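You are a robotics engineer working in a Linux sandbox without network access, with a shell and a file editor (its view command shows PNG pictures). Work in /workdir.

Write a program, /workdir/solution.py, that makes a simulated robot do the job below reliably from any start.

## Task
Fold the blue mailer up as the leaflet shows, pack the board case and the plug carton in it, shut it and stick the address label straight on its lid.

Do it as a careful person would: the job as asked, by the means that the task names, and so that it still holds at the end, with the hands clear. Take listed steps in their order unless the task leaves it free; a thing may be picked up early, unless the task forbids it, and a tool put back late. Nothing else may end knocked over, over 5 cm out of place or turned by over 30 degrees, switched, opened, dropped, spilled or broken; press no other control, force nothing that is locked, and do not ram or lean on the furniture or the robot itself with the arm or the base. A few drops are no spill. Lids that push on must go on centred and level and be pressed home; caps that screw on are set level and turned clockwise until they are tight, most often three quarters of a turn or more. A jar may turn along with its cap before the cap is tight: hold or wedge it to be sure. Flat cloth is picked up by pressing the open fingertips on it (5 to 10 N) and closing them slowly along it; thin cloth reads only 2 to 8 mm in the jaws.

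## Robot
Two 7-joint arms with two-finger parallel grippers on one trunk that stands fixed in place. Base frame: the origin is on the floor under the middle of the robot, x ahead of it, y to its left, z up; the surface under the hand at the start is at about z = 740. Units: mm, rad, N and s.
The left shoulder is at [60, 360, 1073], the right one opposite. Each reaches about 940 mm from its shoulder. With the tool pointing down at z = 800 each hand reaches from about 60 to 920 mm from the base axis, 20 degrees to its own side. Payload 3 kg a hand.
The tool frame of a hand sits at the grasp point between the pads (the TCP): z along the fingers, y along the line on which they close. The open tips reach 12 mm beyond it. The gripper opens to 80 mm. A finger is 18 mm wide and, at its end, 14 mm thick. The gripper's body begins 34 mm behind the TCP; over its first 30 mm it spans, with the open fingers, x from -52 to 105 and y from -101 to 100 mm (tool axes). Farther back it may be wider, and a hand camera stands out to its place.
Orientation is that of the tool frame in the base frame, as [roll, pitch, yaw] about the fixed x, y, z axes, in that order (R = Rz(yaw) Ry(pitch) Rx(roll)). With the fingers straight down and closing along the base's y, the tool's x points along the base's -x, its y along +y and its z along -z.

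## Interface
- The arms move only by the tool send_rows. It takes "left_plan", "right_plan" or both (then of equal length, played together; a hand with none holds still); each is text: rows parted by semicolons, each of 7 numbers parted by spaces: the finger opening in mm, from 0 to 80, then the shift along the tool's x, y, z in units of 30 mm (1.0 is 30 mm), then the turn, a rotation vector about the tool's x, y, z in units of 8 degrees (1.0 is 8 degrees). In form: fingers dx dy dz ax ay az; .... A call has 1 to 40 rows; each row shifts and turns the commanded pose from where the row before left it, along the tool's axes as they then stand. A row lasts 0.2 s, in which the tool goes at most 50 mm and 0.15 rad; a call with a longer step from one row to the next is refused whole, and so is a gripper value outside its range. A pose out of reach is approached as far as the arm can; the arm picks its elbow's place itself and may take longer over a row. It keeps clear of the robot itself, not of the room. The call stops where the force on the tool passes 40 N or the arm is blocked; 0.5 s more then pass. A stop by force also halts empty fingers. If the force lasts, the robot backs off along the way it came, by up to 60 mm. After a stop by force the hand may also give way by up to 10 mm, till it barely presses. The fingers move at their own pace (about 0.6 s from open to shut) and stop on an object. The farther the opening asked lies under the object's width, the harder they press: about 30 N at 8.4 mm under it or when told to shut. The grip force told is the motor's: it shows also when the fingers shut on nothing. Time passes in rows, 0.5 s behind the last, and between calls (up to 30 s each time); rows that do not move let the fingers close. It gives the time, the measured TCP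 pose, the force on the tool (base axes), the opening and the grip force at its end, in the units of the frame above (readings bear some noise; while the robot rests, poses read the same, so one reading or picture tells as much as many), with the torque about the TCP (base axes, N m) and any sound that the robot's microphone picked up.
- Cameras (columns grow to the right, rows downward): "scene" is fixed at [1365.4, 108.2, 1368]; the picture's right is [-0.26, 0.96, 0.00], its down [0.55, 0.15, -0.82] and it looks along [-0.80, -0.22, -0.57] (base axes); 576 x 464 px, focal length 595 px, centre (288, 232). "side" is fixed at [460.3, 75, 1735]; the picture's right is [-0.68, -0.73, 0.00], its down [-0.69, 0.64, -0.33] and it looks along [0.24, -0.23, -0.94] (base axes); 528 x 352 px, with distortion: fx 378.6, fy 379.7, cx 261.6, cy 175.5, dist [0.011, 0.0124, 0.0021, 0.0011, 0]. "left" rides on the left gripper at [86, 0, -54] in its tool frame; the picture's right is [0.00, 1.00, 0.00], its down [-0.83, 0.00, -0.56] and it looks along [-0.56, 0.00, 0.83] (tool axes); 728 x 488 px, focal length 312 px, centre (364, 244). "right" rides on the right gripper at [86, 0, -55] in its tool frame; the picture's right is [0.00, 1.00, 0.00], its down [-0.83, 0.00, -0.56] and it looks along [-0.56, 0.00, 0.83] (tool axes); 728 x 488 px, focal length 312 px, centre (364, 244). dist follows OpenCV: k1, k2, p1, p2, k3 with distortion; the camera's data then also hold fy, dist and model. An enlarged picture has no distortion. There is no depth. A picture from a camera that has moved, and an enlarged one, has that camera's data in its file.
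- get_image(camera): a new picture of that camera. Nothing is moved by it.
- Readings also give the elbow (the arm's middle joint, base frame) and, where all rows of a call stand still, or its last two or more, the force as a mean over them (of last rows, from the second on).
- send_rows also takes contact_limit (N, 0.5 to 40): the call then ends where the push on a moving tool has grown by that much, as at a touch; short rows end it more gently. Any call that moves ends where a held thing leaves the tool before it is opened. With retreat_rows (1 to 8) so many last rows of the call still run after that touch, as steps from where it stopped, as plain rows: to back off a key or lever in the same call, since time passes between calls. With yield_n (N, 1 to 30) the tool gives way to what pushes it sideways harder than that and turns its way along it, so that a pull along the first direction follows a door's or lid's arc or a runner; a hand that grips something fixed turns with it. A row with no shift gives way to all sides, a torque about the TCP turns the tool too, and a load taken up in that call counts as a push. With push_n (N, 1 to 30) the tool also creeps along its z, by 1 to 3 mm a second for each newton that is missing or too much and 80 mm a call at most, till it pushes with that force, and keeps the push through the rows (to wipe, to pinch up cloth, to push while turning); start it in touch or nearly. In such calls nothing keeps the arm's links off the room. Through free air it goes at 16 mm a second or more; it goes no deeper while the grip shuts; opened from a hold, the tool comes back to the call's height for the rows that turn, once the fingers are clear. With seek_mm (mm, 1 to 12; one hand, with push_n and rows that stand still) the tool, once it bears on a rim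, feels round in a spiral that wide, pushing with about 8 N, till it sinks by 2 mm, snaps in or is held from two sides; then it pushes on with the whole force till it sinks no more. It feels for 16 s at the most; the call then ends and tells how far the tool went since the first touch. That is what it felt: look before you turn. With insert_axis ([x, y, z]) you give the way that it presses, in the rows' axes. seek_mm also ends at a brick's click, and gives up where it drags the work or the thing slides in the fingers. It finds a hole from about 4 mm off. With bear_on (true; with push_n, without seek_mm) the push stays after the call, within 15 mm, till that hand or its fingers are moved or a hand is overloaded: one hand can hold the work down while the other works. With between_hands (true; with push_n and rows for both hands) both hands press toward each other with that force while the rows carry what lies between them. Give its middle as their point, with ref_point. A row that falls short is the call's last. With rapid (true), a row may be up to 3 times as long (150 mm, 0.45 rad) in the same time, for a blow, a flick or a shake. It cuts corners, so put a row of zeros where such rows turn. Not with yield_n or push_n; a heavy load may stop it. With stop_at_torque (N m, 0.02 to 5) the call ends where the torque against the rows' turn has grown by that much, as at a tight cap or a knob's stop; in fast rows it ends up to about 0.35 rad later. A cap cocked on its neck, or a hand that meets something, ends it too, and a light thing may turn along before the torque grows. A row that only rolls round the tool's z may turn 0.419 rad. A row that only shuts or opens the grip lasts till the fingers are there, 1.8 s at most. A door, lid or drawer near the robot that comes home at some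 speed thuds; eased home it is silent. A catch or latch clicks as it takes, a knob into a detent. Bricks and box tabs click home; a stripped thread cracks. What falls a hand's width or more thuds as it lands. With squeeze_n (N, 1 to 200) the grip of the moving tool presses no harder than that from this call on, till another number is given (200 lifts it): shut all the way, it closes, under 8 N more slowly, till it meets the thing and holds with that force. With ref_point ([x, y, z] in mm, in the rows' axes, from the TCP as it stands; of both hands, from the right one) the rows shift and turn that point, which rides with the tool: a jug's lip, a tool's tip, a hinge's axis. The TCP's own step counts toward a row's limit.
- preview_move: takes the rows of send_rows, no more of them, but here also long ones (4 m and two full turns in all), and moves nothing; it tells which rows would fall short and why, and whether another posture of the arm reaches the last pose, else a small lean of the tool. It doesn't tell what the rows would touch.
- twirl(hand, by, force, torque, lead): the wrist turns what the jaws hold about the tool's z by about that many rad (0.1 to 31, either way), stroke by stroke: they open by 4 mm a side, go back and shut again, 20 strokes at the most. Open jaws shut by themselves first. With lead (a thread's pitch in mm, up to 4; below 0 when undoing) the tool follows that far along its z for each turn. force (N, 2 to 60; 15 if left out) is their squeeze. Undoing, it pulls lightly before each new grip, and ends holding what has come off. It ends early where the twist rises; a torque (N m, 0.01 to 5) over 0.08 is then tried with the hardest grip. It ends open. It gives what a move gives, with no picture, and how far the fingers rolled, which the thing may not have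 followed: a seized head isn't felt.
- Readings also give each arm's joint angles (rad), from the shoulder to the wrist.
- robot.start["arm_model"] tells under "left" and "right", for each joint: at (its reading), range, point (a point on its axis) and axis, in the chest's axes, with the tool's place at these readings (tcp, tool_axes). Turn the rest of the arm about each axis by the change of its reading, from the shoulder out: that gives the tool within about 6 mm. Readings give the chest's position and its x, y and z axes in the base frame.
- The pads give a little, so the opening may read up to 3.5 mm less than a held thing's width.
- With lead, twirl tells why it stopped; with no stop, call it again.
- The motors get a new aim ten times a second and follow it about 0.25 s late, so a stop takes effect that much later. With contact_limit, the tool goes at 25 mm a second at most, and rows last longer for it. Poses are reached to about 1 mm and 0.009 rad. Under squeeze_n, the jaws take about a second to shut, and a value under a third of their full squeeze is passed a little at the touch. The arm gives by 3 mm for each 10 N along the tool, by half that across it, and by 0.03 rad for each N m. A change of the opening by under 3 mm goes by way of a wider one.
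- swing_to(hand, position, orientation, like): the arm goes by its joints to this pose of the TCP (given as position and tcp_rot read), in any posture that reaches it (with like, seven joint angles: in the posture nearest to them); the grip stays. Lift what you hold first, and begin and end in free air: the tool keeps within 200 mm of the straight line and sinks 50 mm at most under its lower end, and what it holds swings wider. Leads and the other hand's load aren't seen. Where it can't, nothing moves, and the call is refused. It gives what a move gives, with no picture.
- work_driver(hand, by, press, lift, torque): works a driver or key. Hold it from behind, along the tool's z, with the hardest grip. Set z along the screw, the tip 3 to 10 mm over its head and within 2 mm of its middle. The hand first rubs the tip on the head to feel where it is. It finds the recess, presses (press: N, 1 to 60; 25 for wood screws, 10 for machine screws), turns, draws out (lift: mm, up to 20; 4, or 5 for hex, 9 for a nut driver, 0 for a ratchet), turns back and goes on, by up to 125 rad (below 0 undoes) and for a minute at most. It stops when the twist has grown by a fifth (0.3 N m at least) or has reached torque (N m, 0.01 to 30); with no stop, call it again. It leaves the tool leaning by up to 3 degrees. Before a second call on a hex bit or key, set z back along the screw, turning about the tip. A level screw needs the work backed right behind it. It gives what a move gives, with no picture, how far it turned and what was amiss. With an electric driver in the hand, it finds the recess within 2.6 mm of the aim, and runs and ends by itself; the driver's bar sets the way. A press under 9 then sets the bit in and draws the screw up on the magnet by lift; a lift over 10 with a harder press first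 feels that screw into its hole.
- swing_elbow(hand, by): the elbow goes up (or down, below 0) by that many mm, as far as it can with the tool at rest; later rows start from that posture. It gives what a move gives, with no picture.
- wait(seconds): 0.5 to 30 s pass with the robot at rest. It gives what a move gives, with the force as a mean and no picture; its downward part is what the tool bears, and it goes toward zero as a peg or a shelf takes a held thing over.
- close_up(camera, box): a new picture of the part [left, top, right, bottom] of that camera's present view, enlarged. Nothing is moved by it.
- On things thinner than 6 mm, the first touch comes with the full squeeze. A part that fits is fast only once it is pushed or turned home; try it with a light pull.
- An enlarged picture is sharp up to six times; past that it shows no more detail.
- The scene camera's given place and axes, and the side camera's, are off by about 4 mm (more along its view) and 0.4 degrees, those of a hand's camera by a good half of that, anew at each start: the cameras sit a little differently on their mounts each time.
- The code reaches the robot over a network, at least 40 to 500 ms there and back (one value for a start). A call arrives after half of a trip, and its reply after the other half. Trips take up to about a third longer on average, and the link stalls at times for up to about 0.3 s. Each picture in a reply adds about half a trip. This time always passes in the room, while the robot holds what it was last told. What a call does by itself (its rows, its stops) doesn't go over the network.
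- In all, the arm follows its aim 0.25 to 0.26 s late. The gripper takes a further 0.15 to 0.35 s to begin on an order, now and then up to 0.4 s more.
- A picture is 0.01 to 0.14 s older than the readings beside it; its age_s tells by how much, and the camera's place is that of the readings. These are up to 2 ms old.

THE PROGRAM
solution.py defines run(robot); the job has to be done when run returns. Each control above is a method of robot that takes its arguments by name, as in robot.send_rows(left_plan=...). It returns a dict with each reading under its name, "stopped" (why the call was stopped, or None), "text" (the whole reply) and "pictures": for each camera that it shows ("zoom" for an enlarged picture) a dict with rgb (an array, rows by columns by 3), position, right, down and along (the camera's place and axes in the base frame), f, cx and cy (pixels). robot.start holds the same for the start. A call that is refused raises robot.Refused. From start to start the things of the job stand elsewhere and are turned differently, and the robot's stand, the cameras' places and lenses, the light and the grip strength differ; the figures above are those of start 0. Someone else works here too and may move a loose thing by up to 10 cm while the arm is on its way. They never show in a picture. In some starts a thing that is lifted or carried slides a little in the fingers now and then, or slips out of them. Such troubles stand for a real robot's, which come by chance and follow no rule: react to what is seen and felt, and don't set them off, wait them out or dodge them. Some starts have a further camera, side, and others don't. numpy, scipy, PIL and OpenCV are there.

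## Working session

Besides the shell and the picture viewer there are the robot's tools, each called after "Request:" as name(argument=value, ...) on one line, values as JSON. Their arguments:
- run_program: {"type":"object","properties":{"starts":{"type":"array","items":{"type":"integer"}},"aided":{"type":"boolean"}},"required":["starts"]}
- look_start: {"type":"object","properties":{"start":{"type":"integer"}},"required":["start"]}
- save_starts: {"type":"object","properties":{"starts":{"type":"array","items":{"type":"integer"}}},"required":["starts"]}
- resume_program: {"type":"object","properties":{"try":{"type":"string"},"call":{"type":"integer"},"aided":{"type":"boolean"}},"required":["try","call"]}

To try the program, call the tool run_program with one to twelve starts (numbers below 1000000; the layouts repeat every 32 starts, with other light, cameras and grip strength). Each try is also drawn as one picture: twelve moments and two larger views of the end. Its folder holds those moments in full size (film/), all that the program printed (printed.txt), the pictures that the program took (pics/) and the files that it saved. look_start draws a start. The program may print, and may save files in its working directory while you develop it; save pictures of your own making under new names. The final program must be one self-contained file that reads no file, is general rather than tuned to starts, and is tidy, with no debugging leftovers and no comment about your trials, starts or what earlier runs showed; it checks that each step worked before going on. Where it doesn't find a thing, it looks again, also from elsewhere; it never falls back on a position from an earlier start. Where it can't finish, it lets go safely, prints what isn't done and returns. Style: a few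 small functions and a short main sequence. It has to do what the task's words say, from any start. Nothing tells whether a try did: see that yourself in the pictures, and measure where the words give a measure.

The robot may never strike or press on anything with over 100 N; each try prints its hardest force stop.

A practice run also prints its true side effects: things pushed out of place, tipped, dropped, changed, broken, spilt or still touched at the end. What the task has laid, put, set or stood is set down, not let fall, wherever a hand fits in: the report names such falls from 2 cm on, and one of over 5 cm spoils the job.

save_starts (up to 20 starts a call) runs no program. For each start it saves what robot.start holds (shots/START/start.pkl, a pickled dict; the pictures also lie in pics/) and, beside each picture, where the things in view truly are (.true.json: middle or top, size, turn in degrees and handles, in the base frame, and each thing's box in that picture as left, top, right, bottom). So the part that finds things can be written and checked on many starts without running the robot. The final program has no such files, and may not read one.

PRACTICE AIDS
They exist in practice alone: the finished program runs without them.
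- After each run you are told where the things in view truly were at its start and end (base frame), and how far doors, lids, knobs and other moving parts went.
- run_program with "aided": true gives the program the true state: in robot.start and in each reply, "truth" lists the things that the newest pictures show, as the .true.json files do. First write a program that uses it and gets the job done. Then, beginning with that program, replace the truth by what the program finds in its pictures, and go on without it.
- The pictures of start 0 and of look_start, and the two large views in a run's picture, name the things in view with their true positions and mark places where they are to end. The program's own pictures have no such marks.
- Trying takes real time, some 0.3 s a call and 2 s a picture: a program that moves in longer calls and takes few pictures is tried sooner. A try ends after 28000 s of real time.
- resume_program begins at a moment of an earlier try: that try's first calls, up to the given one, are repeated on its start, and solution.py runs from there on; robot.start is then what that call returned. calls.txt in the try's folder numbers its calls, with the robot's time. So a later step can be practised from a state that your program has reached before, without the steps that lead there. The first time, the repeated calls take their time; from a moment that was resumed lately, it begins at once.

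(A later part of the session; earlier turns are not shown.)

```bash
cd /workdir && cat dev/steps.py
```

```text
# ---------------------------------------------------------------- the steps: look, act, look again

FLOOR = Frame((0, 0, TABLE), 0)
LABEL = 'address label'
LABEL_X = -19       # where the leaflet shows the label on the lid
# Places of the box in the table's frame: for closing it, and out of the way of the arm that fetches an item.
WORKPLACE = (200, -115, -270)
PARKING = {'left': (175, -255, -295), 'right': (110, -112, -270)}


def carries(arms, hand):
    return arms.aim[hand][2] == 0 and arms.width(hand) > 30


def look_round(arms, eyes, target):
    """Gives pictures from where the hands are, and then twice more with the free hands on either side of the target."""
    yield eyes.look()
    posts = {h: vec(np.clip(target[0], 560, 660), target[1] + 200 * OUTWARD[h], TABLE + 240) for h in HANDS}
    free = [h for h in HANDS if arms.goal(h)[2] > 95 and not carries(arms, h) and radius(h, posts[h]) < 780]
    for heading in (100, 50) if free else ():
        home = {h: [((*arms.goal(h)[:2], 240), arms.facing(h)), (arms.goal(h),)] for h in free}
        arms.move({h: [home[h][0], (arms.frame.into(posts[h]), arms.frame.tool_into(tool(OUTWARD[h] * heading))), *STILL] for h in free})
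        views = eyes.look()
        arms.move(home)
        yield views


def see_mailer(arms, eyes, expected={}):
    """Finds the mailer and works in its frame from now on; gives its crease angles."""
    need(any(eyes.find_mailer(views, expected) for views in look_round(arms, eyes, eyes.box().o)), 'the mailer is not to be seen')
    arms.frame = eyes.box(arms.frame.side)
    return eyes.shape


def see(arms, eyes, name, near, within, ground=WOOD):
    found = next(filter(None, (eyes.find(views, name, near, within, ground) for views in look_round(arms, eyes, near))), None)
    need(found, f'the {name} is not to be seen')
    return found


def survey(arms, eyes):
    """Finds the blank, sets the cameras right on it, and gives the table's frame."""
    for shift in (0, 60, -60):
        if eyes.find_blank(eyes.look()):
            break
        arms.frame = FLOOR
        arms.move({h: [((520 + shift, 300 * OUTWARD[h], 300), tool(180, -10), 80), *STILL] for h in HANDS})
    else:
        raise Trouble('the blank is not to be seen')
    middle, views = eyes.box().out((0, -50, 0)), []
    arms.frame = Frame(middle, bearing(middle) / 2)
    for x, y, z, turn in ((0, 130, 200, 0), (50, 115, 170, 80)):
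        arms.move({h: [((x, OUTWARD[h] * y, z), tool(180 - OUTWARD[h] * turn, 20), 80), *STILL] for h in HANDS})
        views += eyes.look()
    need(eyes.find_blank(views), 'the blank has moved')
    arms.move({'left': [((50, 150, 130),)], 'right': [((-90, -150, 190), tool(-30)), *STILL]})
    label = see(arms, eyes, LABEL, arms.frame.out((-280, -130, FEEDER)), 300)
    eyes.label = Frame(label.o, bearing(middle) + wrap(label.yaw - bearing(middle), 180))
    eyes.table = table_edge(views, eyes.label)


def hands_at_blank(arms, eyes):
    """The hand on the front wall's side, then the one on the lid's side."""
    side = 1 if cos(eyes.shape['yaw'] - eyes.table.yaw) > 0 else -1
    arms.frame = eyes.box(side)
    return HANDS[::side]


def fold_front(arms, eyes):
    worker, holder = hands_at_blank(arms, eyes)
    for _ in range(3):
        aimed_at = arms.frame
        arms.move({worker: [((55, 134, 60), tool(180, 0, 2), 0), *STILL], holder: [((-20, -74, 60), tool(-90, 22), 60), *STILL]})
        see_mailer(arms, eyes)
        if arms.frame.near(aimed_at, 8, 3):
            break
    raised = eyes.shape['front'] > 22
    if eyes.shape['back'] < 20 and not raised:
        crease_back(arms, holder, worker)
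    elif not raised:
        arms.go(holder, ((-20, -74, 5.5),), *STILL, step=4)
    raise_front(arms, holder, worker, 22 if raised else 50)
    need(see_mailer(arms, eyes, {'front': 86, 'back': 30})['front'] > 70, 'the front wall has sprung back')


def fold_back(arms, eyes):
    holder, worker = hands_at_blank(arms, eyes)
    raise_back(arms, holder, worker, min(eyes.shape['back'], 80))
    ears = {('back ear', s): -40 for s in (1, -1)}
    need(see_mailer(arms, eyes, {'front': 72, 'back': 92, **ears})['back'] > 78, 'the back wall has sprung back')


def place_mailer(arms, eyes, hand, *places):
    """Slides the mailer through places in the table's frame."""
    turns = 360 * round((arms.frame.yaw - eyes.table.yaw - places[0][2]) / 360 - .1)
    slide(arms, hand, *[eyes.table.at(x, y, yaw + turns) for x, y, yaw in places])
    eyes.shape.update(x=arms.frame.o[0], y=arms.frame.o[1], yaw=arms.frame.yaw)


def check_place(arms, eyes, expected={}):
    wanted = arms.frame
    see_mailer(arms, eyes, expected)
    need(arms.frame.near(wanted, 25, 12), 'the mailer has not followed the hand')


def turn_sideways(arms, eyes):
    """Turns the front wall away from the robot, so that each hand has one end of the box before it."""
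    hand, _ = hands_at_blank(arms, eyes)
    pinch_front(arms, hand, -68, 18, 34)
    yaw = wrap(arms.frame.yaw - eyes.table.yaw)
    past_feeder = [(155, -115, yaw - 25), (160, -115, -90)] if yaw > -65 else []
    place_mailer(arms, eyes, hand, *past_feeder, (235, -112, -90))
    let_go(arms, hand, tool(180, 32))
    check_place(arms, eyes, {'front': 86})


def hold_front(arms, eyes, side):
    """The hand from the other end holds the front wall; gives the hand that is free to work at this end."""
    holder, worker = HANDS[::side]
    arms.frame = eyes.box(side)
    if not arms.grips(holder, 3.5):
        pinch_front(arms, holder, *((-60, 28, 35) if side > 0 else (-52, 34, 40)))
        arms.bear(holder, 8 * UP)
    return holder, worker


def turn_ears_in(arms, eyes, side):
    holder, worker = hold_front(arms, eyes, side)
    if side < 0:
        place_mailer(arms, eyes, holder, (190, -112, -90))
        check_place(arms, eyes)
    fold_ears(arms, worker)
    ears = {('front ear', side): 90, ('back ear', side): 87}
    shape = see_mailer(arms, eyes, {**ears, 'front': 90, 'back': 86})
    need(min(shape[ear] for ear in ears) > 55, 'an ear has sprung back')


def roll_side(arms, eyes, side):
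    holder, worker = hold_front(arms, eyes, side)
    if eyes.shape['side', side] < 25:
        raise_side(arms, holder, worker)
        straddle(arms, worker)
    else:
        arms.go(worker, ((88, 20, 110), tool(90, 23), 70), ((84, 6, 40),), ((84, 6, 34), None, 34), *STILL, step=15)
    lock_side(arms, worker)
    eyes.shape.update({(name, side): 90 for name in ('front ear', 'back ear', 'rim', 'lining')})
    need(see_mailer(arms, eyes, {('side', side): 90})['side', side] > 80 and arms.clicks > 1, 'the tabs have not clicked home')
    let_go(arms, holder)
    arms.go(holder, ((-170, 70, 150), tool(150, 20)), *STILL)
    see_mailer(arms, eyes)


def turn_round(arms, eyes):
    """Turns the open front to the robot and draws the box near, away from the items."""
    arms.frame = eyes.box()
    arms.go('left', ((-260, 0, 200), tool(180)))
    pinch_side(arms, 'right')
    place_mailer(arms, eyes, 'right', WORKPLACE, PARKING['right'])
    let_go(arms, 'right')
    arms.go('right', ((60, 20, 100), tool(90, 4)), ((-250, 10, CARRY), None, 80))
    arms.go('left', ((220, 20, 135), tool(30, 10), 80), *STILL)
    check_place(arms, eyes)


def stand_by(arms, eyes, hand):
    arms.frame = eyes.table
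    arms.go(hand, ((285, 140, 115), tool(180), 80) if hand == 'left' else ((330, -420, 155), tool(180, 0, -15), 80), *STILL)


def grip_front(arms, eyes, hand):
    """The hand goes round its own end of the box and pinches the front wall."""
    arms.frame = eyes.box(-OUTWARD[hand])
    arms.go(hand, ((-250, 10, 100), tool(110)), ((-170, 65, 100), tool(135)), ((-40, 75, 105), tool(170, 6)))
    pinch_front(arms, hand, -25, 6, 38)


def leave_front(arms, hand):
    let_go(arms, hand)
    arms.go(hand, ((-60, 70, 135),), ((-215, 30, 150), None, 80), *STILL)


def bring_to(arms, eyes, hand, place):
    """Slides the box to a place, unless it is there already. The way leads round the label's feeder."""
    if not eyes.box().near(eyes.table.at(*place), 25, 10):
        grip_front(arms, eyes, hand)
        place_mailer(arms, eyes, hand, (175, *WORKPLACE[1:]), place)
        leave_front(arms, hand)
        check_place(arms, eyes)


def fetch(arms, eyes, name):
    """Brings a hand over the item. One that lies too far off, or behind the upright lid, is first dragged aside."""
    for hand in HANDS:
        stand_by(arms, eyes, hand)
    item = see(arms, eyes, name, eyes.table.out((380, -220, 0)), 330)
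    across = eyes.table.into(item.o)[1]
    hand, tilt = ('left', 0) if across > -125 else ('right', np.interp(across, (-335, -245), (-10, 18)))
    see_mailer(arms, eyes)
    bring_to(arms, eyes, hand, PARKING[hand])

    def handy(p, margin=0):
        x, y, _ = eyes.box().into(p)
        return min(785 - radius(hand, p), x - 235 if hand == 'left' else -x - y / 2 - 315) > margin
    arms.frame = FLOOR
    for _ in range(6):
        line = np.linspace(item.o, eyes.table.out((290, -45, 0) if hand == 'left' else (335, -350, 0)), 60)
        over = above(hand, item, 105) if handy(item.o) else (reaching(hand, line[12], 110, tilt)[0], reaching(hand, item.o, 0, tilt)[1], 80)
        arms.go(hand, over, *STILL)
        aimed_at, item = item, see(arms, eyes, name, item.o, 150)
        if item.near(aimed_at, 15, 20):
            if handy(aimed_at.o):
                return hand, item
            end = next((p for p in line if handy(p, 15)), line[-1])
            draw_nearer(arms, hand, item.o, end, tilt)
            item = see(arms, eyes, name, end, 150)
    raise Trouble(f'the {name} does not come within reach')


def pack(arms, eyes, name, x, width):
    hand, item = fetch(arms, eyes, name)
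    take(arms, hand, item)
    arms.frame, beside = eyes.box(), (OUTWARD[hand] * 255, 10, CARRY)
    arms.go(hand, ((beside[0], min(arms.goal(hand)[1], 0) * .7, CARRY), tool(90, 4)), (beside,), *STILL, step=30)
    need(arms.grips(hand, width), f'the {name} has slipped out of the fingers')
    see_mailer(arms, eyes)
    put_in(arms, hand, x, width)
    inside = arms.frame.into(see(arms, eyes, name, arms.frame.out((x / 2, 0, CARD)), 70, BLUE).o)
    arms.go(hand, (beside + 6 * UP,), *STILL)
    need(abs(inside[0]) < 70 and abs(inside[1]) < 35, f'the {name} is not in the box')
    see_mailer(arms, eyes)


def turn_wings_in(arms, eyes):
    nearer = 1 if eyes.table.into(eyes.box().o)[1] > -185 else -1
    for side in (nearer, -nearer):
        worker, holder = HANDS[::side]
        if eyes.shape['wing', side] < 80:
            grip_front(arms, eyes, holder)
            if side == nearer:
                place_mailer(arms, eyes, holder, WORKPLACE)
            arms.bear(holder, 8 * UP)
            see_mailer(arms, eyes)
            fold_wing(arms, worker)
            leave_front(arms, holder)
            need(see_mailer(arms, eyes, {('wing', side): 100})['wing', side] > 80, 'a wing has sprung back')


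def shut_lid(arms, eyes):
    arms.frame = eyes.box()
    arms.go('right', ((-200, 30, 260), tool(120), 0))
    hold_wall_down(arms, 'left')
    if eyes.shape['flap'] < 45:
        swing_lid(arms, 'right', eyes.shape['lid'])
        crease_flap(arms, 'right')
    else:
        arms.go('right', ((-40, 110, 170), tool(90, 14, -12)), ((-40, 80, 140),), *STILL)
    for more in (0, 4, 8, None):
        shape = see_mailer(arms, eyes, {'lid': 58, 'flap': 75, 'back': 88})
        if shape['lid'] + shape['flap'] > 145:
            break
        need(more is not None, 'the flap does not go behind the front wall')
        arms.bear('left', 26 * UP, axes=UP)
        tuck_flap(arms, 'right', more)
    press_lid(arms, 'left', 'right')
    eyes.shape.update({('wing', 1): 90, ('wing', -1): 90})
    need(see_mailer(arms, eyes, {'lid': 90, 'flap': 88})['lid'] > 82, 'the lid has not stayed shut')


def stick_label(arms, eyes):
    for _ in range(3):
        arms.frame = eyes.label
        arms.go('right', ((0, 70, 190), tool(180, 0, 50), 80), *STILL)
        seen = see(arms, eyes, LABEL, eyes.label.o + FEEDER * UP, 130)
        eyes.label = Frame(seen.o, eyes.label.yaw + wrap(seen.yaw - eyes.label.yaw, 180))
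        if eyes.label.near(arms.frame, 10, 5):
            break
    arms.frame = eyes.label
    peel_label(arms, 'right')
    need(not eyes.find(eyes.look(), LABEL, eyes.label.o + FEEDER * UP, 10), 'the label has stayed on its feeder')
    see_mailer(arms, eyes)
    lay_label(arms, 'right', 'left', LABEL_X)
    rub_label(arms, 'left', LABEL_X)
    need(see_mailer(arms, eyes)['lid'] > 82, 'the lid has opened')
    label = see(arms, eyes, LABEL, arms.frame.out((LABEL_X, 0, LID + 2)), 50, BLUE)
    need(abs(wrap(label.yaw - arms.frame.yaw, 180)) < 8, 'the label is askew')


def back_off(arms):
    """Sets down what a hand still holds, opens the fingers and takes both hands clear."""
    arms.frame = FLOOR
    for hand in HANDS:
        if carries(arms, hand):
            arms.go(hand, ((*arms.goal(hand)[:2], 4),), step=10, contact_limit=5)
        arms.go(hand, (None, None, arms.width(hand) + 12), *STILL)
        p, rise = arms.goal(hand), -arms.facing(hand)[:, 2]
        arms.go(hand, (p + np.clip(130 - p[2], 0, 80) * rise,), ((None, None, 80)), *STILL, step=15)


STEPS = (('looking over the table', survey),
         ('raising the front wall', fold_front),
         ('raising the back wall', fold_back),
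         ('turning the box sideways', turn_sideways),
         ('turning the first ears in', turn_ears_in, 1),
         ('rolling the first side wall', roll_side, 1),
         ('turning the other ears in', turn_ears_in, -1),
         ('rolling the other side wall', roll_side, -1),
         ('turning the box round', turn_round),
         ('packing the board case', pack, 'board case', -29, 54),
         ('packing the plug carton', pack, 'plug carton', 37, 40),
         ('turning the wings in', turn_wings_in),
         ('shutting the lid', shut_lid),
         ('sticking the label on', stick_label))


def run(robot):
    arms, eyes = Arms(robot), Eyes(robot)
    for number, (name, step, *details) in enumerate(STEPS):
        for attempt in range(3):
            try:
                if attempt and number:
                    see_mailer(arms, eyes, {k: eyes.shape[k] for k in ('front', 'back', 'lid', 'flap', ('side', 1), ('side', -1))})
                step(arms, eyes, *details)
                break
            except (Trouble, robot.Refused) as trouble:
                print(f'Trouble in {name}: {trouble}')
                with contextlib.suppress(Trouble, robot.Refused):
                    back_off(arms)
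        else:
            return print('Not done: ' + ', '.join(step[0] for step in STEPS[number:]))
    print('The mailer is packed, shut and labelled.')
```

```bash
cd /workdir && cat dev/eyes.py
```

```text
# ---------------------------------------------------------------- the mailer's shape
# Box frame: origin under the middle of the floor, y toward the front wall. Outlines are those of the flat blank.

def mirror(half):
    return half + [(-x, y) for x, y in half[::-1]]


PANELS = {      # name: the panel it hangs on, a point of its crease, the crease's direction, outline
    'floor': (None, (0, 0), (1, 0), mirror([(93.3, -56.3), (93.3, 56.3)])),
    'front': ('floor', (0, 56.3), (1, 0), mirror([(90, 56.3), (90, 114.5), (11, 114.5), (8, 107), (2, 104)])),
    'back': ('floor', (0, -56.3), (-1, 0), mirror([(89.6, -117), (89.6, -56.3)])),
    'lid': ('back', (0, -117), (-1, 0), mirror([(81.6, -226), (81.6, -117)])),
    'flap': ('lid', (0, -226), (-1, 0), mirror([(56, -276.4), (67, -273.7), (74.2, -265), (76.8, -253), (76.8, -226)]))}
for s in (1, -1):
    for name, parent, x, outline in (
            ('front ear', 'front', 90, [(90, 59), (141, 59), (141, 97.4), (116, 110.4), (90, 112)]),
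            ('back ear', 'back', 90, [(90, -113), (116, -111.4), (141.3, -98.2), (141.3, -60), (90, -60)]),
            ('wing', 'lid', 82, [(82, -217.8), (131, -199.8), (131, -164), (119.5, -144.7), (103.5, -127.2), (88, -118.6), (82, -118)]),
            ('side', 'floor', 93.3, [(93.3, -57.5), (152.4, -57.5), (152.4, 57.5), (93.3, 57.5)]),
            ('rim', ('side', s), 152.4, [(152.4, -53.4), (158.5, -53.4), (158.5, 53.4), (152.4, 53.4)]),
            ('lining', ('rim', s), 158.5, [(158.5, -53.4), (214.5, -50.5), (214.5, 50.5), (158.5, 53.4)])):
        PANELS[name, s] = (parent, (s * x, 0), (0, -s), [(s * x, y) for x, y in outline[::s]])
CARD = 3.0
CAMERA_DOUBT = {'scene': vec(5, 5, 9, .4, .4, .4), 'left': vec(3, 3, 3, .3, .3, .3), 'right': vec(3, 3, 3, .3, .3, .3)}


def trace(outline):
    """Points along a counterclockwise outline, each with its direction."""
    points, tangents = [], []
    for a, b in zip(outline, np.roll(outline, -1, 0)):
        n = int(np.linalg.norm(b - a) / 5) + 1
        points += [(*(a + (b - a) * (k + .5) / n), CARD / 2) for k in range(n)]
        tangents += [(*(b - a) / np.linalg.norm(b - a), 0)] * n
    return np.array(points), np.array(tangents)


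TRACES = {name: trace(np.array(panel[3], float)) for name, panel in PANELS.items()}
CUTS = np.cumsum([len(points) for points, _ in TRACES.values()])[:-1]


def outlines(shape):
    """Points on all panels' outlines, with tangents and face normals, for the given place and crease angles."""
    placed, parts = {None: (rot('z', shape['yaw']), vec(shape['x'], shape['y'], TABLE))}, []
    for name, (parent, point, axis, _) in PANELS.items():
        turn, point = cv2.Rodrigues(np.radians(shape.get(name, 0)) * vec(*axis, 0))[0], vec(*point, CARD / 2)
        R, t = placed[parent]
        R, t = placed[name] = R @ turn, t + R @ (point - turn @ point)
        points, tangents = TRACES[name]
        parts.append((points @ R.T + t, tangents @ R.T, np.tile(R[:, 2], (len(points), 1))))
    return [np.vstack(column) for column in zip(*parts)]


# ---------------------------------------------------------------- pictures

class View:
    """A picture with its camera; fix corrects the camera's place (mm) and axes (degrees)."""

    def __init__(self, camera, picture, fix=np.zeros(6)):
        self.camera, self.picture = camera, picture
        self.rgb = picture['rgb'].astype(np.float32)
        self.correct(fix)
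        r, g, b = cv2.split(cv2.GaussianBlur(self.rgb, (0, 0), .8))
        self.tint = b - r
        self.blue = ((b > 1.45 * r + 8) & (b > 1.05 * g + 4)).astype(np.float32)
        self.small = self.blue[2::5, 2::5] > 0

    def correct(self, fix):
        axes = np.array([self.picture[k] for k in ('right', 'down', 'along')], float)
        self.origin = self.picture['position'] + fix[:3] @ axes
        self.axes = cv2.Rodrigues(np.radians(fix[3:]))[0] @ axes

    def project(self, points):
        q = (points - self.origin) @ self.axes.T
        return self.picture['f'] * q[..., :2] / np.maximum(q[..., 2:], 2) + (self.picture['cx'] - .5, self.picture['cy'] - .5)

    def shows(self, uv):
        return ((uv >= 0) & (uv <= np.array(self.blue.shape[::-1]) - 1)).all(-1)

    def faces(self, points, normals):
        """The outlines moved to the card's faces that are turned to the camera."""
        return points + CARD / 2 * normals * np.sign(((self.origin - points) * normals).sum(1, keepdims=True))

    def silhouette(self, points, scale=1):
        mask = np.zeros(self.blue[scale // 2::scale, scale // 2::scale].shape, np.uint8)
        uv = np.clip((self.project(points) - scale // 2) / scale, -9000, 9000)
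        for polygon in np.split(np.int32(16 * uv), CUTS):
            cv2.fillPoly(mask, [polygon], 1, shift=4)
        return mask

    def edges(self, shape, reach):
        """Looks across the expected silhouette, up to reach mm, for the place where blue ends.
        Gives the points tried, and for those found their numbers, image points, normals and tolerances."""
        points, tangents, normals = outlines(shape)
        points = self.faces(points, normals)
        uv = self.project(points)
        along = self.project(points + tangents) - uv
        out = along[:, ::-1] * (1, -1) / (np.linalg.norm(along, axis=1, keepdims=True) + 1e-9)
        out *= np.sign((out * (self.project(points + np.cross(tangents, normals)) - uv)).sum(1, keepdims=True))
        depth = (points - self.origin) @ self.axes[2]
        scale = self.picture['f'] / np.maximum(depth, 30)
        mask = self.silhouette(points).astype(np.float32)
        i = np.flatnonzero((depth > 30) & self.shows(uv - 5 * out) & self.shows(uv + 5 * out) & (pick(mask, uv - 3 * out) > .5)
                           & (pick(mask, uv + 2 * out) + pick(mask, uv + (2 + scale[:, None] * 1.5) * out) < .5))
        if not len(i):
            return 0, i, uv[i], out[i], scale[i]
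        offsets = np.linspace(-1, 1, 41) * (reach * scale[i, None] + 2)

        def across(image, shift):
            return pick(image, uv[i, None] + (offsets + shift)[..., None] * out[i, None])
        drop = (across(self.tint, -.7) - across(self.tint, .7)) * (across(self.blue, -3) > .6) * (across(self.blue, 2.5) < .4)
        best = np.argmax(drop * np.hanning(61)[10:51], 1)
        rows, near = np.arange(len(i)), np.abs(offsets - offsets[np.arange(len(i)), best, None]) < 1.5
        shift = (offsets * drop * near).sum(1) / ((drop * near).sum(1) + 1e-9)
        found = drop[rows, best] > 3
        return len(i), i[found], (uv[i] + shift[:, None] * out[i])[found], out[i][found], np.hypot(.4, .4 * scale[i])[found]


def pick(image, uv):
    grid = np.float32(uv).reshape(len(uv), -1, 2)
    return cv2.remap(image, grid, None, cv2.INTER_LINEAR).reshape(uv.shape[:-1] + image.shape[2:])


def mismatch(views, shape):
    """How badly the shape's silhouette covers the blue. Blue that is missing counts less: an arm may hide it."""
    points, cost = outlines(shape)[0], 0
    for view in views:
        drawn = view.silhouette(points, 5) > 0
        cost += ((view.small & ~drawn).sum() + .4 * (drawn & ~view.small).sum()) / max(view.small.sum(), 400)
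    return cost


def descend(cost, start, steps, scales=(4, 2, 1, .5, .25)):
    """Changes one value at a time, in ever smaller steps, while the cost falls."""
    best, lowest = start, cost(start)
    for scale in scales:
        for _ in range(8):
            before = lowest
            for key, sign in itertools.product(steps, (1, -1)):
                trial = {**best, key: best[key] + sign * scale * steps[key]}
                if (c := cost(trial)) < lowest:
                    best, lowest = trial, c
            if lowest == before:
                break
    return best


def rough_fit(views, shape, doubt):
    return descend(lambda s: mismatch(views, s) + .004 * sum(abs(s[k] - shape[k]) / doubt[k] for k in doubt), shape, doubt)


def fine_fit(views, shape, doubt, fixes=None, reaches=(8, 4, 2)):
    """Fits the shape, and with fixes also the cameras, to the blue's edges. Gives it and the share of edges that agree."""
    keys, cameras = list(doubt), list(fixes or ())
    spread = np.concatenate([[doubt[k] for k in keys]] + [CAMERA_DOUBT[c] for c in cameras])

    def unpack(z):
        z = z * spread
        for camera, fix in zip(cameras, z[len(keys):].reshape(-1, 6)):
            fixes[camera] = fix
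            for view in views:
                if view.camera == camera:
                    view.correct(fix)
        return {**shape, **{k: shape[k] + dz for k, dz in zip(keys, z)}}

    def errors(z):
        points, _, normals = outlines(unpack(z))
        return np.concatenate([((view.project(view.faces(points[i], normals[i])) - uv) * out).sum(1) / tolerance
                               for view, (_, i, uv, out, tolerance) in zip(views, found)])
    z = np.zeros(len(spread))
    for reach in reaches:
        found = [view.edges(unpack(z), reach) for view in views]
        z = least_squares(lambda z: np.r_[errors(z), 3 * z], z, loss='cauchy', f_scale=reach / 2, max_nfev=8).x
    return unpack(z), (np.abs(errors(z)) < 2.5).sum() / max(sum(f[0] for f in found), 150)


def from_above(view, image, middle, half, grain):
    """An image of the view, redrawn on the level plane through middle; also gives each pixel's place."""
    x, y = np.meshgrid(*[np.arange(-half, half + 1, grain)] * 2)
    places = middle + np.dstack([x, y, 0 * x])
    return pick(image, view.project(places)), places


def flat_guesses(views):
    """Places for the flat blank, all round the middle of the largest patch of blue."""
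    blue, places = max((from_above(v, v.blue, vec(550, 0, TABLE), 700, 5) for v in views), key=lambda found: found[0].sum())
    _, _, stats, middles = cv2.connectedComponentsWithStats(cv2.blur(blue, (3, 3)).round().astype(np.uint8))
    if len(stats) < 2:
        return []
    u, v = middles[1 + stats[1:, 4].argmax()].astype(int)
    return [dict(x=places[v, u, 0] - 48 * sin(a), y=places[v, u, 1] + 48 * cos(a), yaw=a) for a in range(-180, 180, 8)]


def table_edge(views, label):
    """The table's edge that the label points to, as a frame abreast of the label. The table is redder than the floor."""
    def step(angle, distances):
        frame, total = Frame(label.o, label.yaw + angle), 0
        line = np.dstack(np.meshgrid(np.arange(-60, 600, 8.), distances, 0)[:3])
        for view, warmth in zip(views, warmths):
            inner, outer = (view.project(frame.out(line + (0, d, 0))) for d in (-7, 7))
            clear = view.shows(inner) & view.shows(outer) & (pick(view.blue, inner) + pick(view.blue, outer) == 0)
            total += (np.clip(pick(warmth, inner) - pick(warmth, outer), -.02, .02) * clear).sum(1)
        return cv2.blur(total, (1, 5)).max(), angle, distances[cv2.blur(total, (1, 5)).argmax()]
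    warmths = [(c[..., 0] - c[..., 1]) / (c.sum(2) + 30) for c in (cv2.blur(v.rgb, (3, 3)) for v in views)]
    _, angle, distance = max(step(a, np.arange(150, 450, 2.)) for a in range(-40, 41))
    return Frame(Frame(label.o, label.yaw + angle).out((0, distance, 0)), label.yaw + angle)


# ---------------------------------------------------------------- the printed things

WOOD, BLUE, BLACK, WHITE, GREY = (135, 125, 100), (45, 80, 130), (38, 40, 42), (205, 205, 185), (150, 150, 135)
PRINTS = {      # name: height of its top, and its patches from the lowest up as half width, y from, y to, colour
    'board case': (17, [(38, -27, 27, BLACK), (29.7, -17, 17, (180, 165, 40)), (21, -14, 0, GREY)]),
    'plug carton': (16, [(31.5, -19.7, 19.7, WHITE), (31.5, 8, 19.7, (55, 130, 65))]),
    'address label': (0, [(33, -42, 42, WHITE), (23, 12, 28, (110, 110, 100))])}
FEEDER = 75.0
CONTRAST = np.float32([[.33, .33, .33], [2, -2, 0], [.5, .5, -1]])      # brightness, red to green, yellow to blue


def paint(name, points, ground):
    """The colours that the thing shows at points of its own frame. The label's barcode end overhangs its dark feeder."""
    colours = np.full(points.shape, ground, np.float32)
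    for half, low, high, colour in [(60, -100, 18, BLACK)] * (name == 'address label' and ground == WOOD) + PRINTS[name][1]:
        colours[(np.abs(points[..., 0]) <= half) & (points[..., 1] >= low) & (points[..., 1] <= high)] = colour
    return cv2.transform(colours, CONTRAST)


def match(view, name, middle, within, ground):
    """The best place for the thing's print in a view, on the level plane through middle; gives likeness and frame."""
    half, _, high, _ = PRINTS[name][1][0]
    size = 4 * int(max(half, high) / 4 + 3)
    detail = view.picture['f'] / np.linalg.norm(middle - view.origin)
    image = cv2.transform(cv2.GaussianBlur(view.rgb, (0, 0), detail), CONTRAST)
    picture, places = from_above(view, image, middle, within + size, 4)
    square, guesses = from_above(view, image, np.zeros(3), size, 4)[1], []
    for yaw in range(-180, 180, 15):
        scores = cv2.matchTemplate(picture, paint(name, square @ rot('z', yaw), ground), cv2.TM_CCOEFF_NORMED)
        _, score, _, (u, v) = cv2.minMaxLoc(scores)
        guesses.append((score, yaw, *places[v + size // 4, u + size // 4, :2]))
    points = np.dstack(np.meshgrid(np.arange(-half - 6, half + 6.1, .5), np.arange(-high - 6, high + 6.1, .5), 0))
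    colours, points = cv2.GaussianBlur(paint(name, points, ground), (0, 0), 2.5)[::3, ::3].copy(), points[::3, ::3].copy()

    def likeness(s):
        seen = pick(image, view.project(Frame((s['x'], s['y'], middle[2]), s['yaw']).out(points)))
        return cv2.matchTemplate(seen, colours, cv2.TM_CCOEFF_NORMED)[0, 0]
    fits = [descend(lambda s: -likeness(s), dict(x=x, y=y, yaw=yaw), dict(x=.7, y=.7, yaw=1)) for _, yaw, x, y in sorted(guesses)[-2:]]
    best = max(fits, key=likeness)
    return likeness(best), Frame((best['x'], best['y'], TABLE), best['yaw'])


class Eyes:
    """The three cameras, and what is known of the mailer's place and crease angles."""

    def __init__(self, robot):
        self.robot, self.shape = robot, {}
        self.table = self.label = None
        self.fixes = {camera: np.zeros(6) for camera in CAMERA_DOUBT}

    def look(self):
        return [View(c, self.robot.get_image(camera=c)['pictures'][c], fix) for c, fix in self.fixes.items()]

    def find_blank(self, views):
        """Finds the flat blank, and sets the cameras right by its outline."""
        guesses, doubt = flat_guesses(views), dict(x=8, y=8, yaw=3)
        if not guesses:
            return False
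        guess = rough_fit(views, min(guesses, key=lambda s: mismatch(views, s)), doubt)
        shape, agreement = fine_fit(views, guess, doubt, self.fixes, (14, 8, 4, 2))
        self.shape = {**dict.fromkeys(PANELS, 0.), **shape}
        return agreement > .7

    def find_mailer(self, views, expected):
        """Finds the mailer where it is expected, else anywhere near. The creases named may have any angle."""
        shape = {**self.shape, **expected}
        doubt = {'front': 3, 'back': 3, 'lid': 2, 'flap': 3, **dict.fromkeys(expected, 10), 'x': 5, 'y': 5, 'yaw': 2}
        fits = [fine_fit(views, rough_fit(views, shape, doubt), doubt)]
        if fits[0][1] < .6:
            shifts = itertools.product(range(-120, 121, 20), range(-120, 121, 20), (-20, 0, 20))
            moved = min(({**shape, 'x': shape['x'] + x, 'y': shape['y'] + y, 'yaw': shape['yaw'] + a} for x, y, a in shifts),
                        key=lambda s: mismatch(views, s))
            fits.append(fine_fit(views, rough_fit(views, moved, doubt), doubt))
        best, agreement = max(fits, key=lambda fit: fit[1])
        self.shape = best if agreement > .4 else shape
        return agreement > .4

    def box(self, side=1):
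        return Frame((self.shape['x'], self.shape['y'], TABLE), self.shape['yaw'], side)

    def find(self, views, name, near, within, ground=WOOD):
        """The frame of a printed thing that lies at the height of near, or None."""
        likeness, frame = max((match(v, name, near + PRINTS[name][0] * UP, within, ground) for v in views), key=lambda m: m[0])
        return frame if likeness > .72 else None
```

```bash
cd /workdir && cat mk lg lc sm dev/em; cat dev/dbg.py dev/wrap.py; ls; ls tries 2>/dev/null | tail -5
```

```text
#!/bin/bash
# mk: final program; mk dbg [extra]: with logging
cd /workdir; cat dev/core.py dev/eyes.py dev/job.py dev/steps.py > solution.py
if [ -n "$1" ]; then cat dev/dbg.py dev/wrap.py >> solution.py; fi
if [ -n "$2" ]; then cat dev/$2.py >> solution.py; fi
python3 -m py_compile solution.py
#!/bin/bash
# lg START [pattern] [width] [RUN]
d=$(ls -d /workdir/runs/${4:-*}_start$1 | tail -1)
grep -E "${2:-.}" $d/log.txt | sed 's/the force on the tool changed by as much.*/touch/; s/stops so far.*//; s/hardest press.*//; s/<job//' | cut -c1-${3:-200}
#!/bin/bash
# lc START lo hi [width] : calls lo..hi, compact
d=$(ls -d /workdir/runs/${RUN:-*}_start$1 | tail -1)
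awk -v lo=$2 -v hi=$3 '/^#/{n=substr($1,2)+0} n>=lo&&n<=hi' $d/log.txt | grep -v get_image | sed -E 's/the force on the tool changed by as much.*/touch/; s/stops so far.*//; s/hardest press.*//; s/<(job|fold_front|fold_back|shut_lid|stick_label|roll_side|turn_ears_in|pack|turn_wing_in)//; s/ C\[[^ ]*//g; s/\|\|.*//; s/([0-9])\.[0-9]?([] ])/\1\2/g; s/; the commanded pose.*//' | ( [ -z "$Q" ] && sed -E 's/ q\[[^]]*\]//g' || cat ) | tr -s ' ' | cut -c1-${4:-170}
#!/usr/bin/env python3
# sm RUN : max force per routine and start, remarks
import sys,re,glob,collections,numpy as np
ds=sorted(glob.glob(f'/workdir/runs/{sys.argv[1]}_start*'),key=lambda d:int(d.split('start')[-1])); tab=collections.OrderedDict(); rem=[]
for d in ds:
    n=d.split('start')[-1]; step=''
    for l in open(d+'/log.txt'):
        if l.startswith('STEP'): step=l.split()[1]
        if l.startswith('PRINT Tr') or l.startswith('PRINT Not'): rem.append(f'{n}: {l[6:150].strip()}')
        if not l.startswith('#'): continue
        tag=l.split()[1].split('<'); w=tag[0] if tag[0] not in('bear','press','raise_elbow','nudge','stand') else tag[-1]
        fs=[np.linalg.norm([float(x) for x in m.split()]) for m in re.findall(r'f[lr]?\[([^\]]*)\]',l)]
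        if fs: k=f'{step}.{w}'; tab.setdefault(k,{}); tab[k][n]=max(tab[k].get(n,0),max(fs))
        m=re.search(r'(out of reach|limit at|blocked|leans|lean|left the tool|thud|forearm).{0,70}',l)
        if m: rem.append(f'{n}: {l.split()[0]} {w} {m.group(0)}')
lim=float(sys.argv[2]) if len(sys.argv)>2 else 12
print('  '.join(f"{k} {'/'.join(f'{v.get(d.split('start')[-1],0):.0f}' for d in ds)}" for k,v in tab.items() if max(v.values())>lim))
print('\n'.join(rem[:40]))
#!/bin/bash
# em N... : emulate starts on two cores, one line each
export OMP_NUM_THREADS=1 OPENBLAS_NUM_THREADS=1; cd /workdir/dev
printf '%s\n' "$@" | xargs -P2 -I{} sh -c 'python3 c9.py {} {}x 2>&1 > /tmp/em_{}.txt'
for n in "$@"; do cat /tmp/em_$n.txt | grep -v "turn_ears_in1 pinch_front<hold_front: card=-\?[0-9](l.wrist#[0-9]*)$" | cut -c1-130 | tr -d '\n' | sed 's/  */ /g; s/<[a-z_]*//g' | cut -c1-${W:-700}; done

# ---------------------------------------------------------------- development only
import sys, time, pickle, json
np.set_printoptions(precision=1,suppress=True,linewidth=200)
LOG=open('log.txt','w')
def log(*a): print(*a,file=LOG,flush=True)
SHORT={'front wall':'F','back wall':'B','lid':'L','tuck flap':'T','left lid wing':'wl','right lid wing':'wr','left back ear':'ebl','right back ear':'ebr','left front ear':'efl','right front ear':'efr','left outer wall':'Ol','right outer wall':'Or','left wall top':'Tl','right wall top':'Tr','left inner wall':'Il','right inner wall':'Ir'}
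TRUE={}; QLOG=[]; MAXCALLS=[1500]
RANGE=np.array([[-2.86,2.86],[-1.73,1.73],[-2.86,2.86],[0.105,3.04],[-2.86,2.86],[-0.576,3.124],[-3.648,2.077]])
class Spy:
    def __init__(s,robot):
        s.robot=robot; s.start=robot.start; s.Refused=robot.Refused; s.n=0; s.arms=None; s.last={}; s.eat(robot.start)
    def eat(s,r):
        for t in r.get('truth') or []: TRUE[SHORT.get(t['name'].replace('blue mailer ',''),t['name'])]=t
    def truth(s,full=False):
        o=[]
        for n,t in sorted(TRUE.items()):
            if n in SHORT.values():
                v=f"{t['now']:.0f}".replace('-0','0')
                if (full and v!='0') or abs(float(v)-float(s.last.get(n,0)))>1: o.append(f'{n}={v}'); s.last[n]=v
            elif n in('blue mailer','board case','plug carton','address label'):
                v=f"{[int(x) for x in t['centre']]}/{(t['yaw']+360)%360-180:.0f}/{t['tilt']}".replace(' ','')
                if v!=s.last.get(n): o.append(n.split()[1][0].upper()+v); s.last[n]=v
        return ' '.join(o)
    def __getattr__(s,name):
        def call(**k):
            f=sys._getframe(1); tags=[]
            while f and f.f_code.co_name!='run' and len(tags)<9:
                if f.f_code.co_name not in('move','play','go','<lambda>','<listcomp>','<dictcomp>'): tags.append(f.f_code.co_name)
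                f=f.f_back
            assert s.n<MAXCALLS[0],'too many calls'
            r=getattr(s.robot,name)(**k); s.n+=1; s.eat(r); a=s.arms
            t=f"#{s.n} {'<'.join(tags[:2])} "
            if name=='send_rows' and a:
                a.now=r; t+=f"t{r['time']:.0f} "
                for h in HANDS:
                    if h+'_plan' in k: t+=f"{h[0].upper()}{a.tip(h)} g{a.width(h):.0f} f{a.force(h)} "
                    elif np.linalg.norm(a.force(h))>2.5: t+=f"f{h[0]}{np.round(a.force(h)).astype(int)} "
                for h in HANDS:
                    q=np.array(r[h+'_joint angles']); m=np.minimum(q-RANGE[:,0],RANGE[:,1]-q)
                    if h+'_plan' in k and (m.min()<.25 or abs(q[2])>.6 or q[1]<.1 or QLOG): t+=f"q{np.round(q,1)} "
                extra=[l for l in r['text'].split('\n') if not l.startswith(('time','left_','right_','chest','left joints','right joints')) and l!=r['stopped']]
                t=' '.join(t.split()).replace('[ ','[')+' '+s.truth()+' '+(r['stopped'] or '')+' '+' | '.join(extra)[:200]
            elif name=='swing_elbow': h=k['hand']; t+=f"elbow {h} t{r['time']:.0f} {np.round(a.now[h+'_joint angles'],1)} -> {np.round(r[h+'_joint angles'],1)} {r['stopped'] or ''}"
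            else: t+=name+' '+str(k.get('camera',''))+' '+s.truth()
            log(t); return r
        return call
def begin(robot):
    spy=Spy(robot); a=Arms(spy); spy.arms=a
    if 'blue mailer' not in TRUE: spy.get_image(camera='scene')
    if 'blue mailer' in TRUE: a.frame=true_frame()
    return a
def true_frame():
    t=TRUE['blue mailer']; return Frame((*t['centre'][:2],740),(t['yaw']+360)%360-180)
def ang(k): return TRUE[k]['now']
def snap(a,cam='scene',size=200,at=(0,0,40)):
    """enlarged picture around a point of the box frame"""
    if cam in HANDS: return a.robot.get_image(camera=cam)
    c=CAMS.get(cam) or a.robot.get_image(camera=cam)['pictures'][cam]; CAMS[cam]=c
    d=a.frame.out(at)-c['position']; z=d@c['along']; u=c['cx']+c['f']*(d@c['right'])/z; v=c['cy']+c['f']*(d@c['down'])/z; w=size*c['f']/z
    H,W=c['rgb'].shape[:2]
    return a.robot.close_up(camera=cam,box=[int(max(0,u-w)),int(max(0,v-.8*w)),int(min(W,u+w)),int(min(H,v+.8*w))])
CAMS={}
def sync(a):
    a.robot.get_image(camera='side'); a.robot.get_image(camera='scene'); a.frame=true_frame().mirrored(a.frame.side); log(a.robot.truth(True))

def peek(a,hand,p,size=25):
    """zoom of a hand camera on a box-frame point"""
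    c=a.robot.get_image(camera=hand)['pictures'][hand]
    d=a.frame.out(p)-c['position']; z=d@c['along']; u=c['cx']+c['f']*(d@c['right'])/z; v=c['cy']+c['f']*(d@c['down'])/z; w=size*c['f']/z
    return a.robot.close_up(camera=hand,box=[int(max(0,u-w)),int(max(0,v-.67*w)),int(min(728,u+w)),int(min(488,v+.67*w))])

import builtins, traceback
def print(*a,**k):
    builtins.print(*a,**k)
    if 'file' not in k: log('PRINT',*a)
def nm(k): return k if isinstance(k,str) else k[0].replace(' ear','E')+('+' if k[1]>0 else '-')
def instrument(spy):
    o0,o1,o2,o3,o4=Arms.__init__,Eyes.find_mailer,Eyes.find,Eyes.find_blank,fine_fit
    last={}
    def ff(*a,**k):
        r=o4(*a,**k); last.setdefault('q',[]).append(round(float(r[1]),2)); return r
    globals()['fine_fit']=ff
    def init(s,r): o0(s,r); spy.arms=s
    def shape(s):
        t=TRUE.get('blue mailer'); h=s.shape; q=last.pop('q',0)
        if not h: return f'none q{q}'
        e=f" err({h['x']-t['centre'][0]:.0f},{h['y']-t['centre'][1]:.0f},{wrap(h['yaw']-t['yaw']-180):.1f})" if t else ''
        return f"({h['x']:.0f},{h['y']:.0f},{h['yaw']:.0f}){e} q{q} "+' '.join(f'{nm(k)}={v:.0f}' for k,v in h.items() if k not in('x','y','yaw') and v and k[0] not in('rim','lining'))+' || '+spy.truth(True)
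    def fm(s,v,ex): t=time.process_time(); r=o1(s,v,ex); log(f'SEE mailer {r} cpu{time.process_time()-t:.0f}',shape(s)); return r
    def fb(s,v): t=time.process_time(); r=o3(s,v); log(f'SEE blank {r} cpu{time.process_time()-t:.0f}',shape(s)); return r
    def fi(s,v,name,near,within,ground=WOOD):
        t0=time.process_time(); ms=[match(w,name,near+PRINTS[name][0]*UP,within,ground) for w in v]; t=TRUE.get(name); f=max(ms,key=lambda m:m[0])[1]
        e=f" err({f.o[0]-t['centre'][0]:.0f},{f.o[1]-t['centre'][1]:.0f},{wrap(f.yaw-t['yaw'],180):.1f})" if t else ''
        log(f'SEE {name} cpu{time.process_time()-t0:.0f} ({f.o[0]:.0f},{f.o[1]:.0f},{f.yaw:.0f}){e}',[round(float(m[0]),2) for m in ms])
        om=globals()['match']; it=iter(ms); globals()['match']=lambda *a:next(it)
        try: return o2(s,v,name,near,within,ground)
        finally: globals()['match']=om
    Arms.__init__,Eyes.find_mailer,Eyes.find,Eyes.find_blank=init,fm,fi,fb
    def wrapstep(i,f):
        def job(arms,eyes,*d):
            log(f'STEP {i} {f.__name__}{d} call {spy.n} t{arms.now["time"]:.0f}',f'table {eyes.table.o[:2]} {eyes.table.yaw:.0f}' if i==1 else '')
            fr=lambda f:f and (f.o,f.yaw,f.side)
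            pickle.dump(dict(step=i,shape=eyes.shape,fixes=eyes.fixes,table=fr(eyes.table),label=fr(eyes.label),frame=fr(arms.frame),aim=arms.aim,off=arms.off),open(f'state{spy.n}.pkl','wb'))
            try: f(arms,eyes,*d)
            except (Trouble,spy.Refused): raise
            except Exception: log(traceback.format_exc()); raise
        return job
    globals()['STEPS']=tuple((n,wrapstep(i,f),*d) for i,(n,f,*d) in enumerate(STEPS))
real_run=run
def run(robot):
    spy=Spy(robot); instrument(spy); real_run(spy); snap_end(spy)
def snap_end(spy):
    spy.get_image(camera='scene'); log('END',spy.truth(True))
__pycache__
dev
dev_060
dev_061
dev_062
lc
lg
mk
pics
runs
shots
sm
solution.py
start0
```

```bash
cd /workdir && ./lc 57 215 275 200 | head -70
```

```text
#215 slide<place_mailer t562 R[87 19 42] g9 f[-1 0 4] M[555,-98,741]/91/0 
#216 slide<place_mailer t565 R[86 17 42] g9 f[0 -0 -0] M[466,-96,742]/91/0 
#217 let_go<turn_round t568 R[90 51 109 ] g46 f[0 -0 -1] M[465,-95,741]/91/0 
#218 raise_elbow<let_go elbow right t570 [ 2 0 -1 2 0 0 0] -> [ 1 0 -0 2 -0 0 1 ] 
#219 turn_round t573 R[-250 11 91] g80 f[0 -0 0] 
#220 turn_round t575 L[218 20 134] g80 f[0 0 0] 
SEE mailer True cpu1 (465,-96,-269) err(0,-1,-0.3) front=92 back=91 lid=-0 flap=-0 frontE+=90 backE+=90 side+=90 frontE-=90 backE-=90 side-=90 
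STEP 9 pack('board case', -29, 54) call 223 t575 
#224 stand_by<fetch t582 L[283 140 116] g80 f[0 0 0] 
#225 stand_by<fetch t584 R[332 -421 153] g80 f[0 0 -1] 
#226 raise_elbow<stand_by elbow right t586 [ 0 0 -0 1 0 1 -0] -> [ 0 0 -0 1 0 0 -0] 
SEE board case cpu2 (814,-329,-78) err(-0,-1,-0.5) [0.76, 0.25, 0.81]
SEE mailer True cpu1 (465,-95,-270) err(-0,0,-0.5) front=92 back=91 lid=-0 flap=-0 frontE+=90 backE+=90 side+=90 frontE-=90 backE-=90 side-=90 
#233 fetch t596 R[812 -321 105 ] g80 f[0 -0 -0] 
#234 raise_elbow<fetch elbow right t598 [ 0 1 -0 1 0 1 1] -> [ 0 0 -0 1 0 1 1] 
SEE board case cpu1 (814,-327,-79) err(0,1,-0.8) [0.74, 0.26, 0.92]
#238 take t603 R[810 -318 30] g80 f[-0 -0 0] 
#239 take t605 R[813 -320 5] g80 f[-0 -0 -0] 
#240 take t607 R[813 -320 5] g0 f[0 -0 0] 
#241 take t610 R[814 -320 91 ] g0 f[-0 0 -0] 
#242 pack t615 R[-253 10 92] g0 f[0 -0 -0] 
PRINT Trouble in packing the board case: the board case has slipped out of the fingers
#243 back_off t617 L[640 161 114] g80 f[0 0 0] 
#244 back_off t619 L[640 161 128] g80 f[-0 -0 -0] 
#245 back_off t621 R[456 -348 92] g12 f[0 0 -0] 
#246 back_off t624 R[455 -351 129] g80 f[0 -0 -0] 
SEE mailer True cpu1 (465,-96,-269) err(0,-1,-0.3) front=89 back=89 lid=5 flap=-3 frontE+=90 backE+=90 side+=101 frontE-=90 backE-=90 side-=90 
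STEP 9 pack('board case', -29, 54) call 249 t624 
#250 stand_by<fetch t629 L[285 138 113] g80 f[-0 -0 0] 
#251 stand_by<fetch t632 R[330 -419 157 ] g80 f[-0 -0 0] 
SEE board case cpu2 (853,-259,-74) err(-2,-1,0.0) [0.78, 0.24, 0.77]
SEE mailer True cpu1 (464,-95,-270) err(-1,0,-0.5) front=89 back=91 lid=0 flap=-1 frontE+=90 backE+=90 side+=101 frontE-=90 backE-=90 side-=90 
#258 fetch t644 R[805 -271 114] g80 f[-0 0 -0] 
#259 fetch t646 R[816 -262 110] g80 f[-0 -0 0] 
SEE board case cpu1 (855,-258,-74) err(-0,-0,-0.5) [0.78, 0.24, 0.91]
#263 draw_nearer<fetch t650 R[849 -245 28] g0 f[0 1 -0] 
#264 draw_nearer<fetch t653 R[850 -247 20] g0 f[-1 -0 4] 
#265 draw_nearer<fetch t655 R[820 -260 20] g0 f[1 1 4] 
#266 bear<draw_nearer t657 R[820 -260 20] g0 f[2 0 4] 
#267 bear<draw_nearer t658 R[820 -260 20] g0 f[3 0 5] 
#268 draw_nearer<fetch t660 R[817 -261 113] g0 f[0 0 -0] 
SEE board case cpu1 (826,-269,-71) err(0,-0,-0.2) [0.76, 0.25, 0.89]
#272 fetch t669 R[825 -261 106] g79 f[-1 -0 -0] 
#273 fetch t673 R[824 -262 103] g79 f[-0 0 0] 
```

```bash
cd /workdir && ls runs | tail -10; ls runs/062_start57 runs/062_start57/pics | head -40; cat runs/062_start57/printed.txt | head
```

```text
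061_start56
061_start63
062_start33
062_start35
062_start38
062_start43
062_start57
062_start79
062_start80
062_start95
runs/062_start57:
calls.txt
film
film.png
log.txt
pics
printed.txt
solution.py
state0.pkl
state111.pkl
state146.pkl
state16.pkl
state176.pkl
state209.pkl
state223.pkl
state249.pkl
state299.pkl
state376.pkl
state430.pkl
state478.pkl
state56.pkl
state73.pkl
state84.pkl

runs/062_start57/pics:
000_left.json
000_left.png
000_right.json
000_right.png
000_scene.json
000_scene.png
000_side.json
000_side.png
001_scene.json
001_scene.png
002_left.json
002_left.png
003_right.json
003_right.png
006_scene.json
Trouble in packing the board case: the board case has slipped out of the fingers
The mailer is packed, shut and labelled.
```

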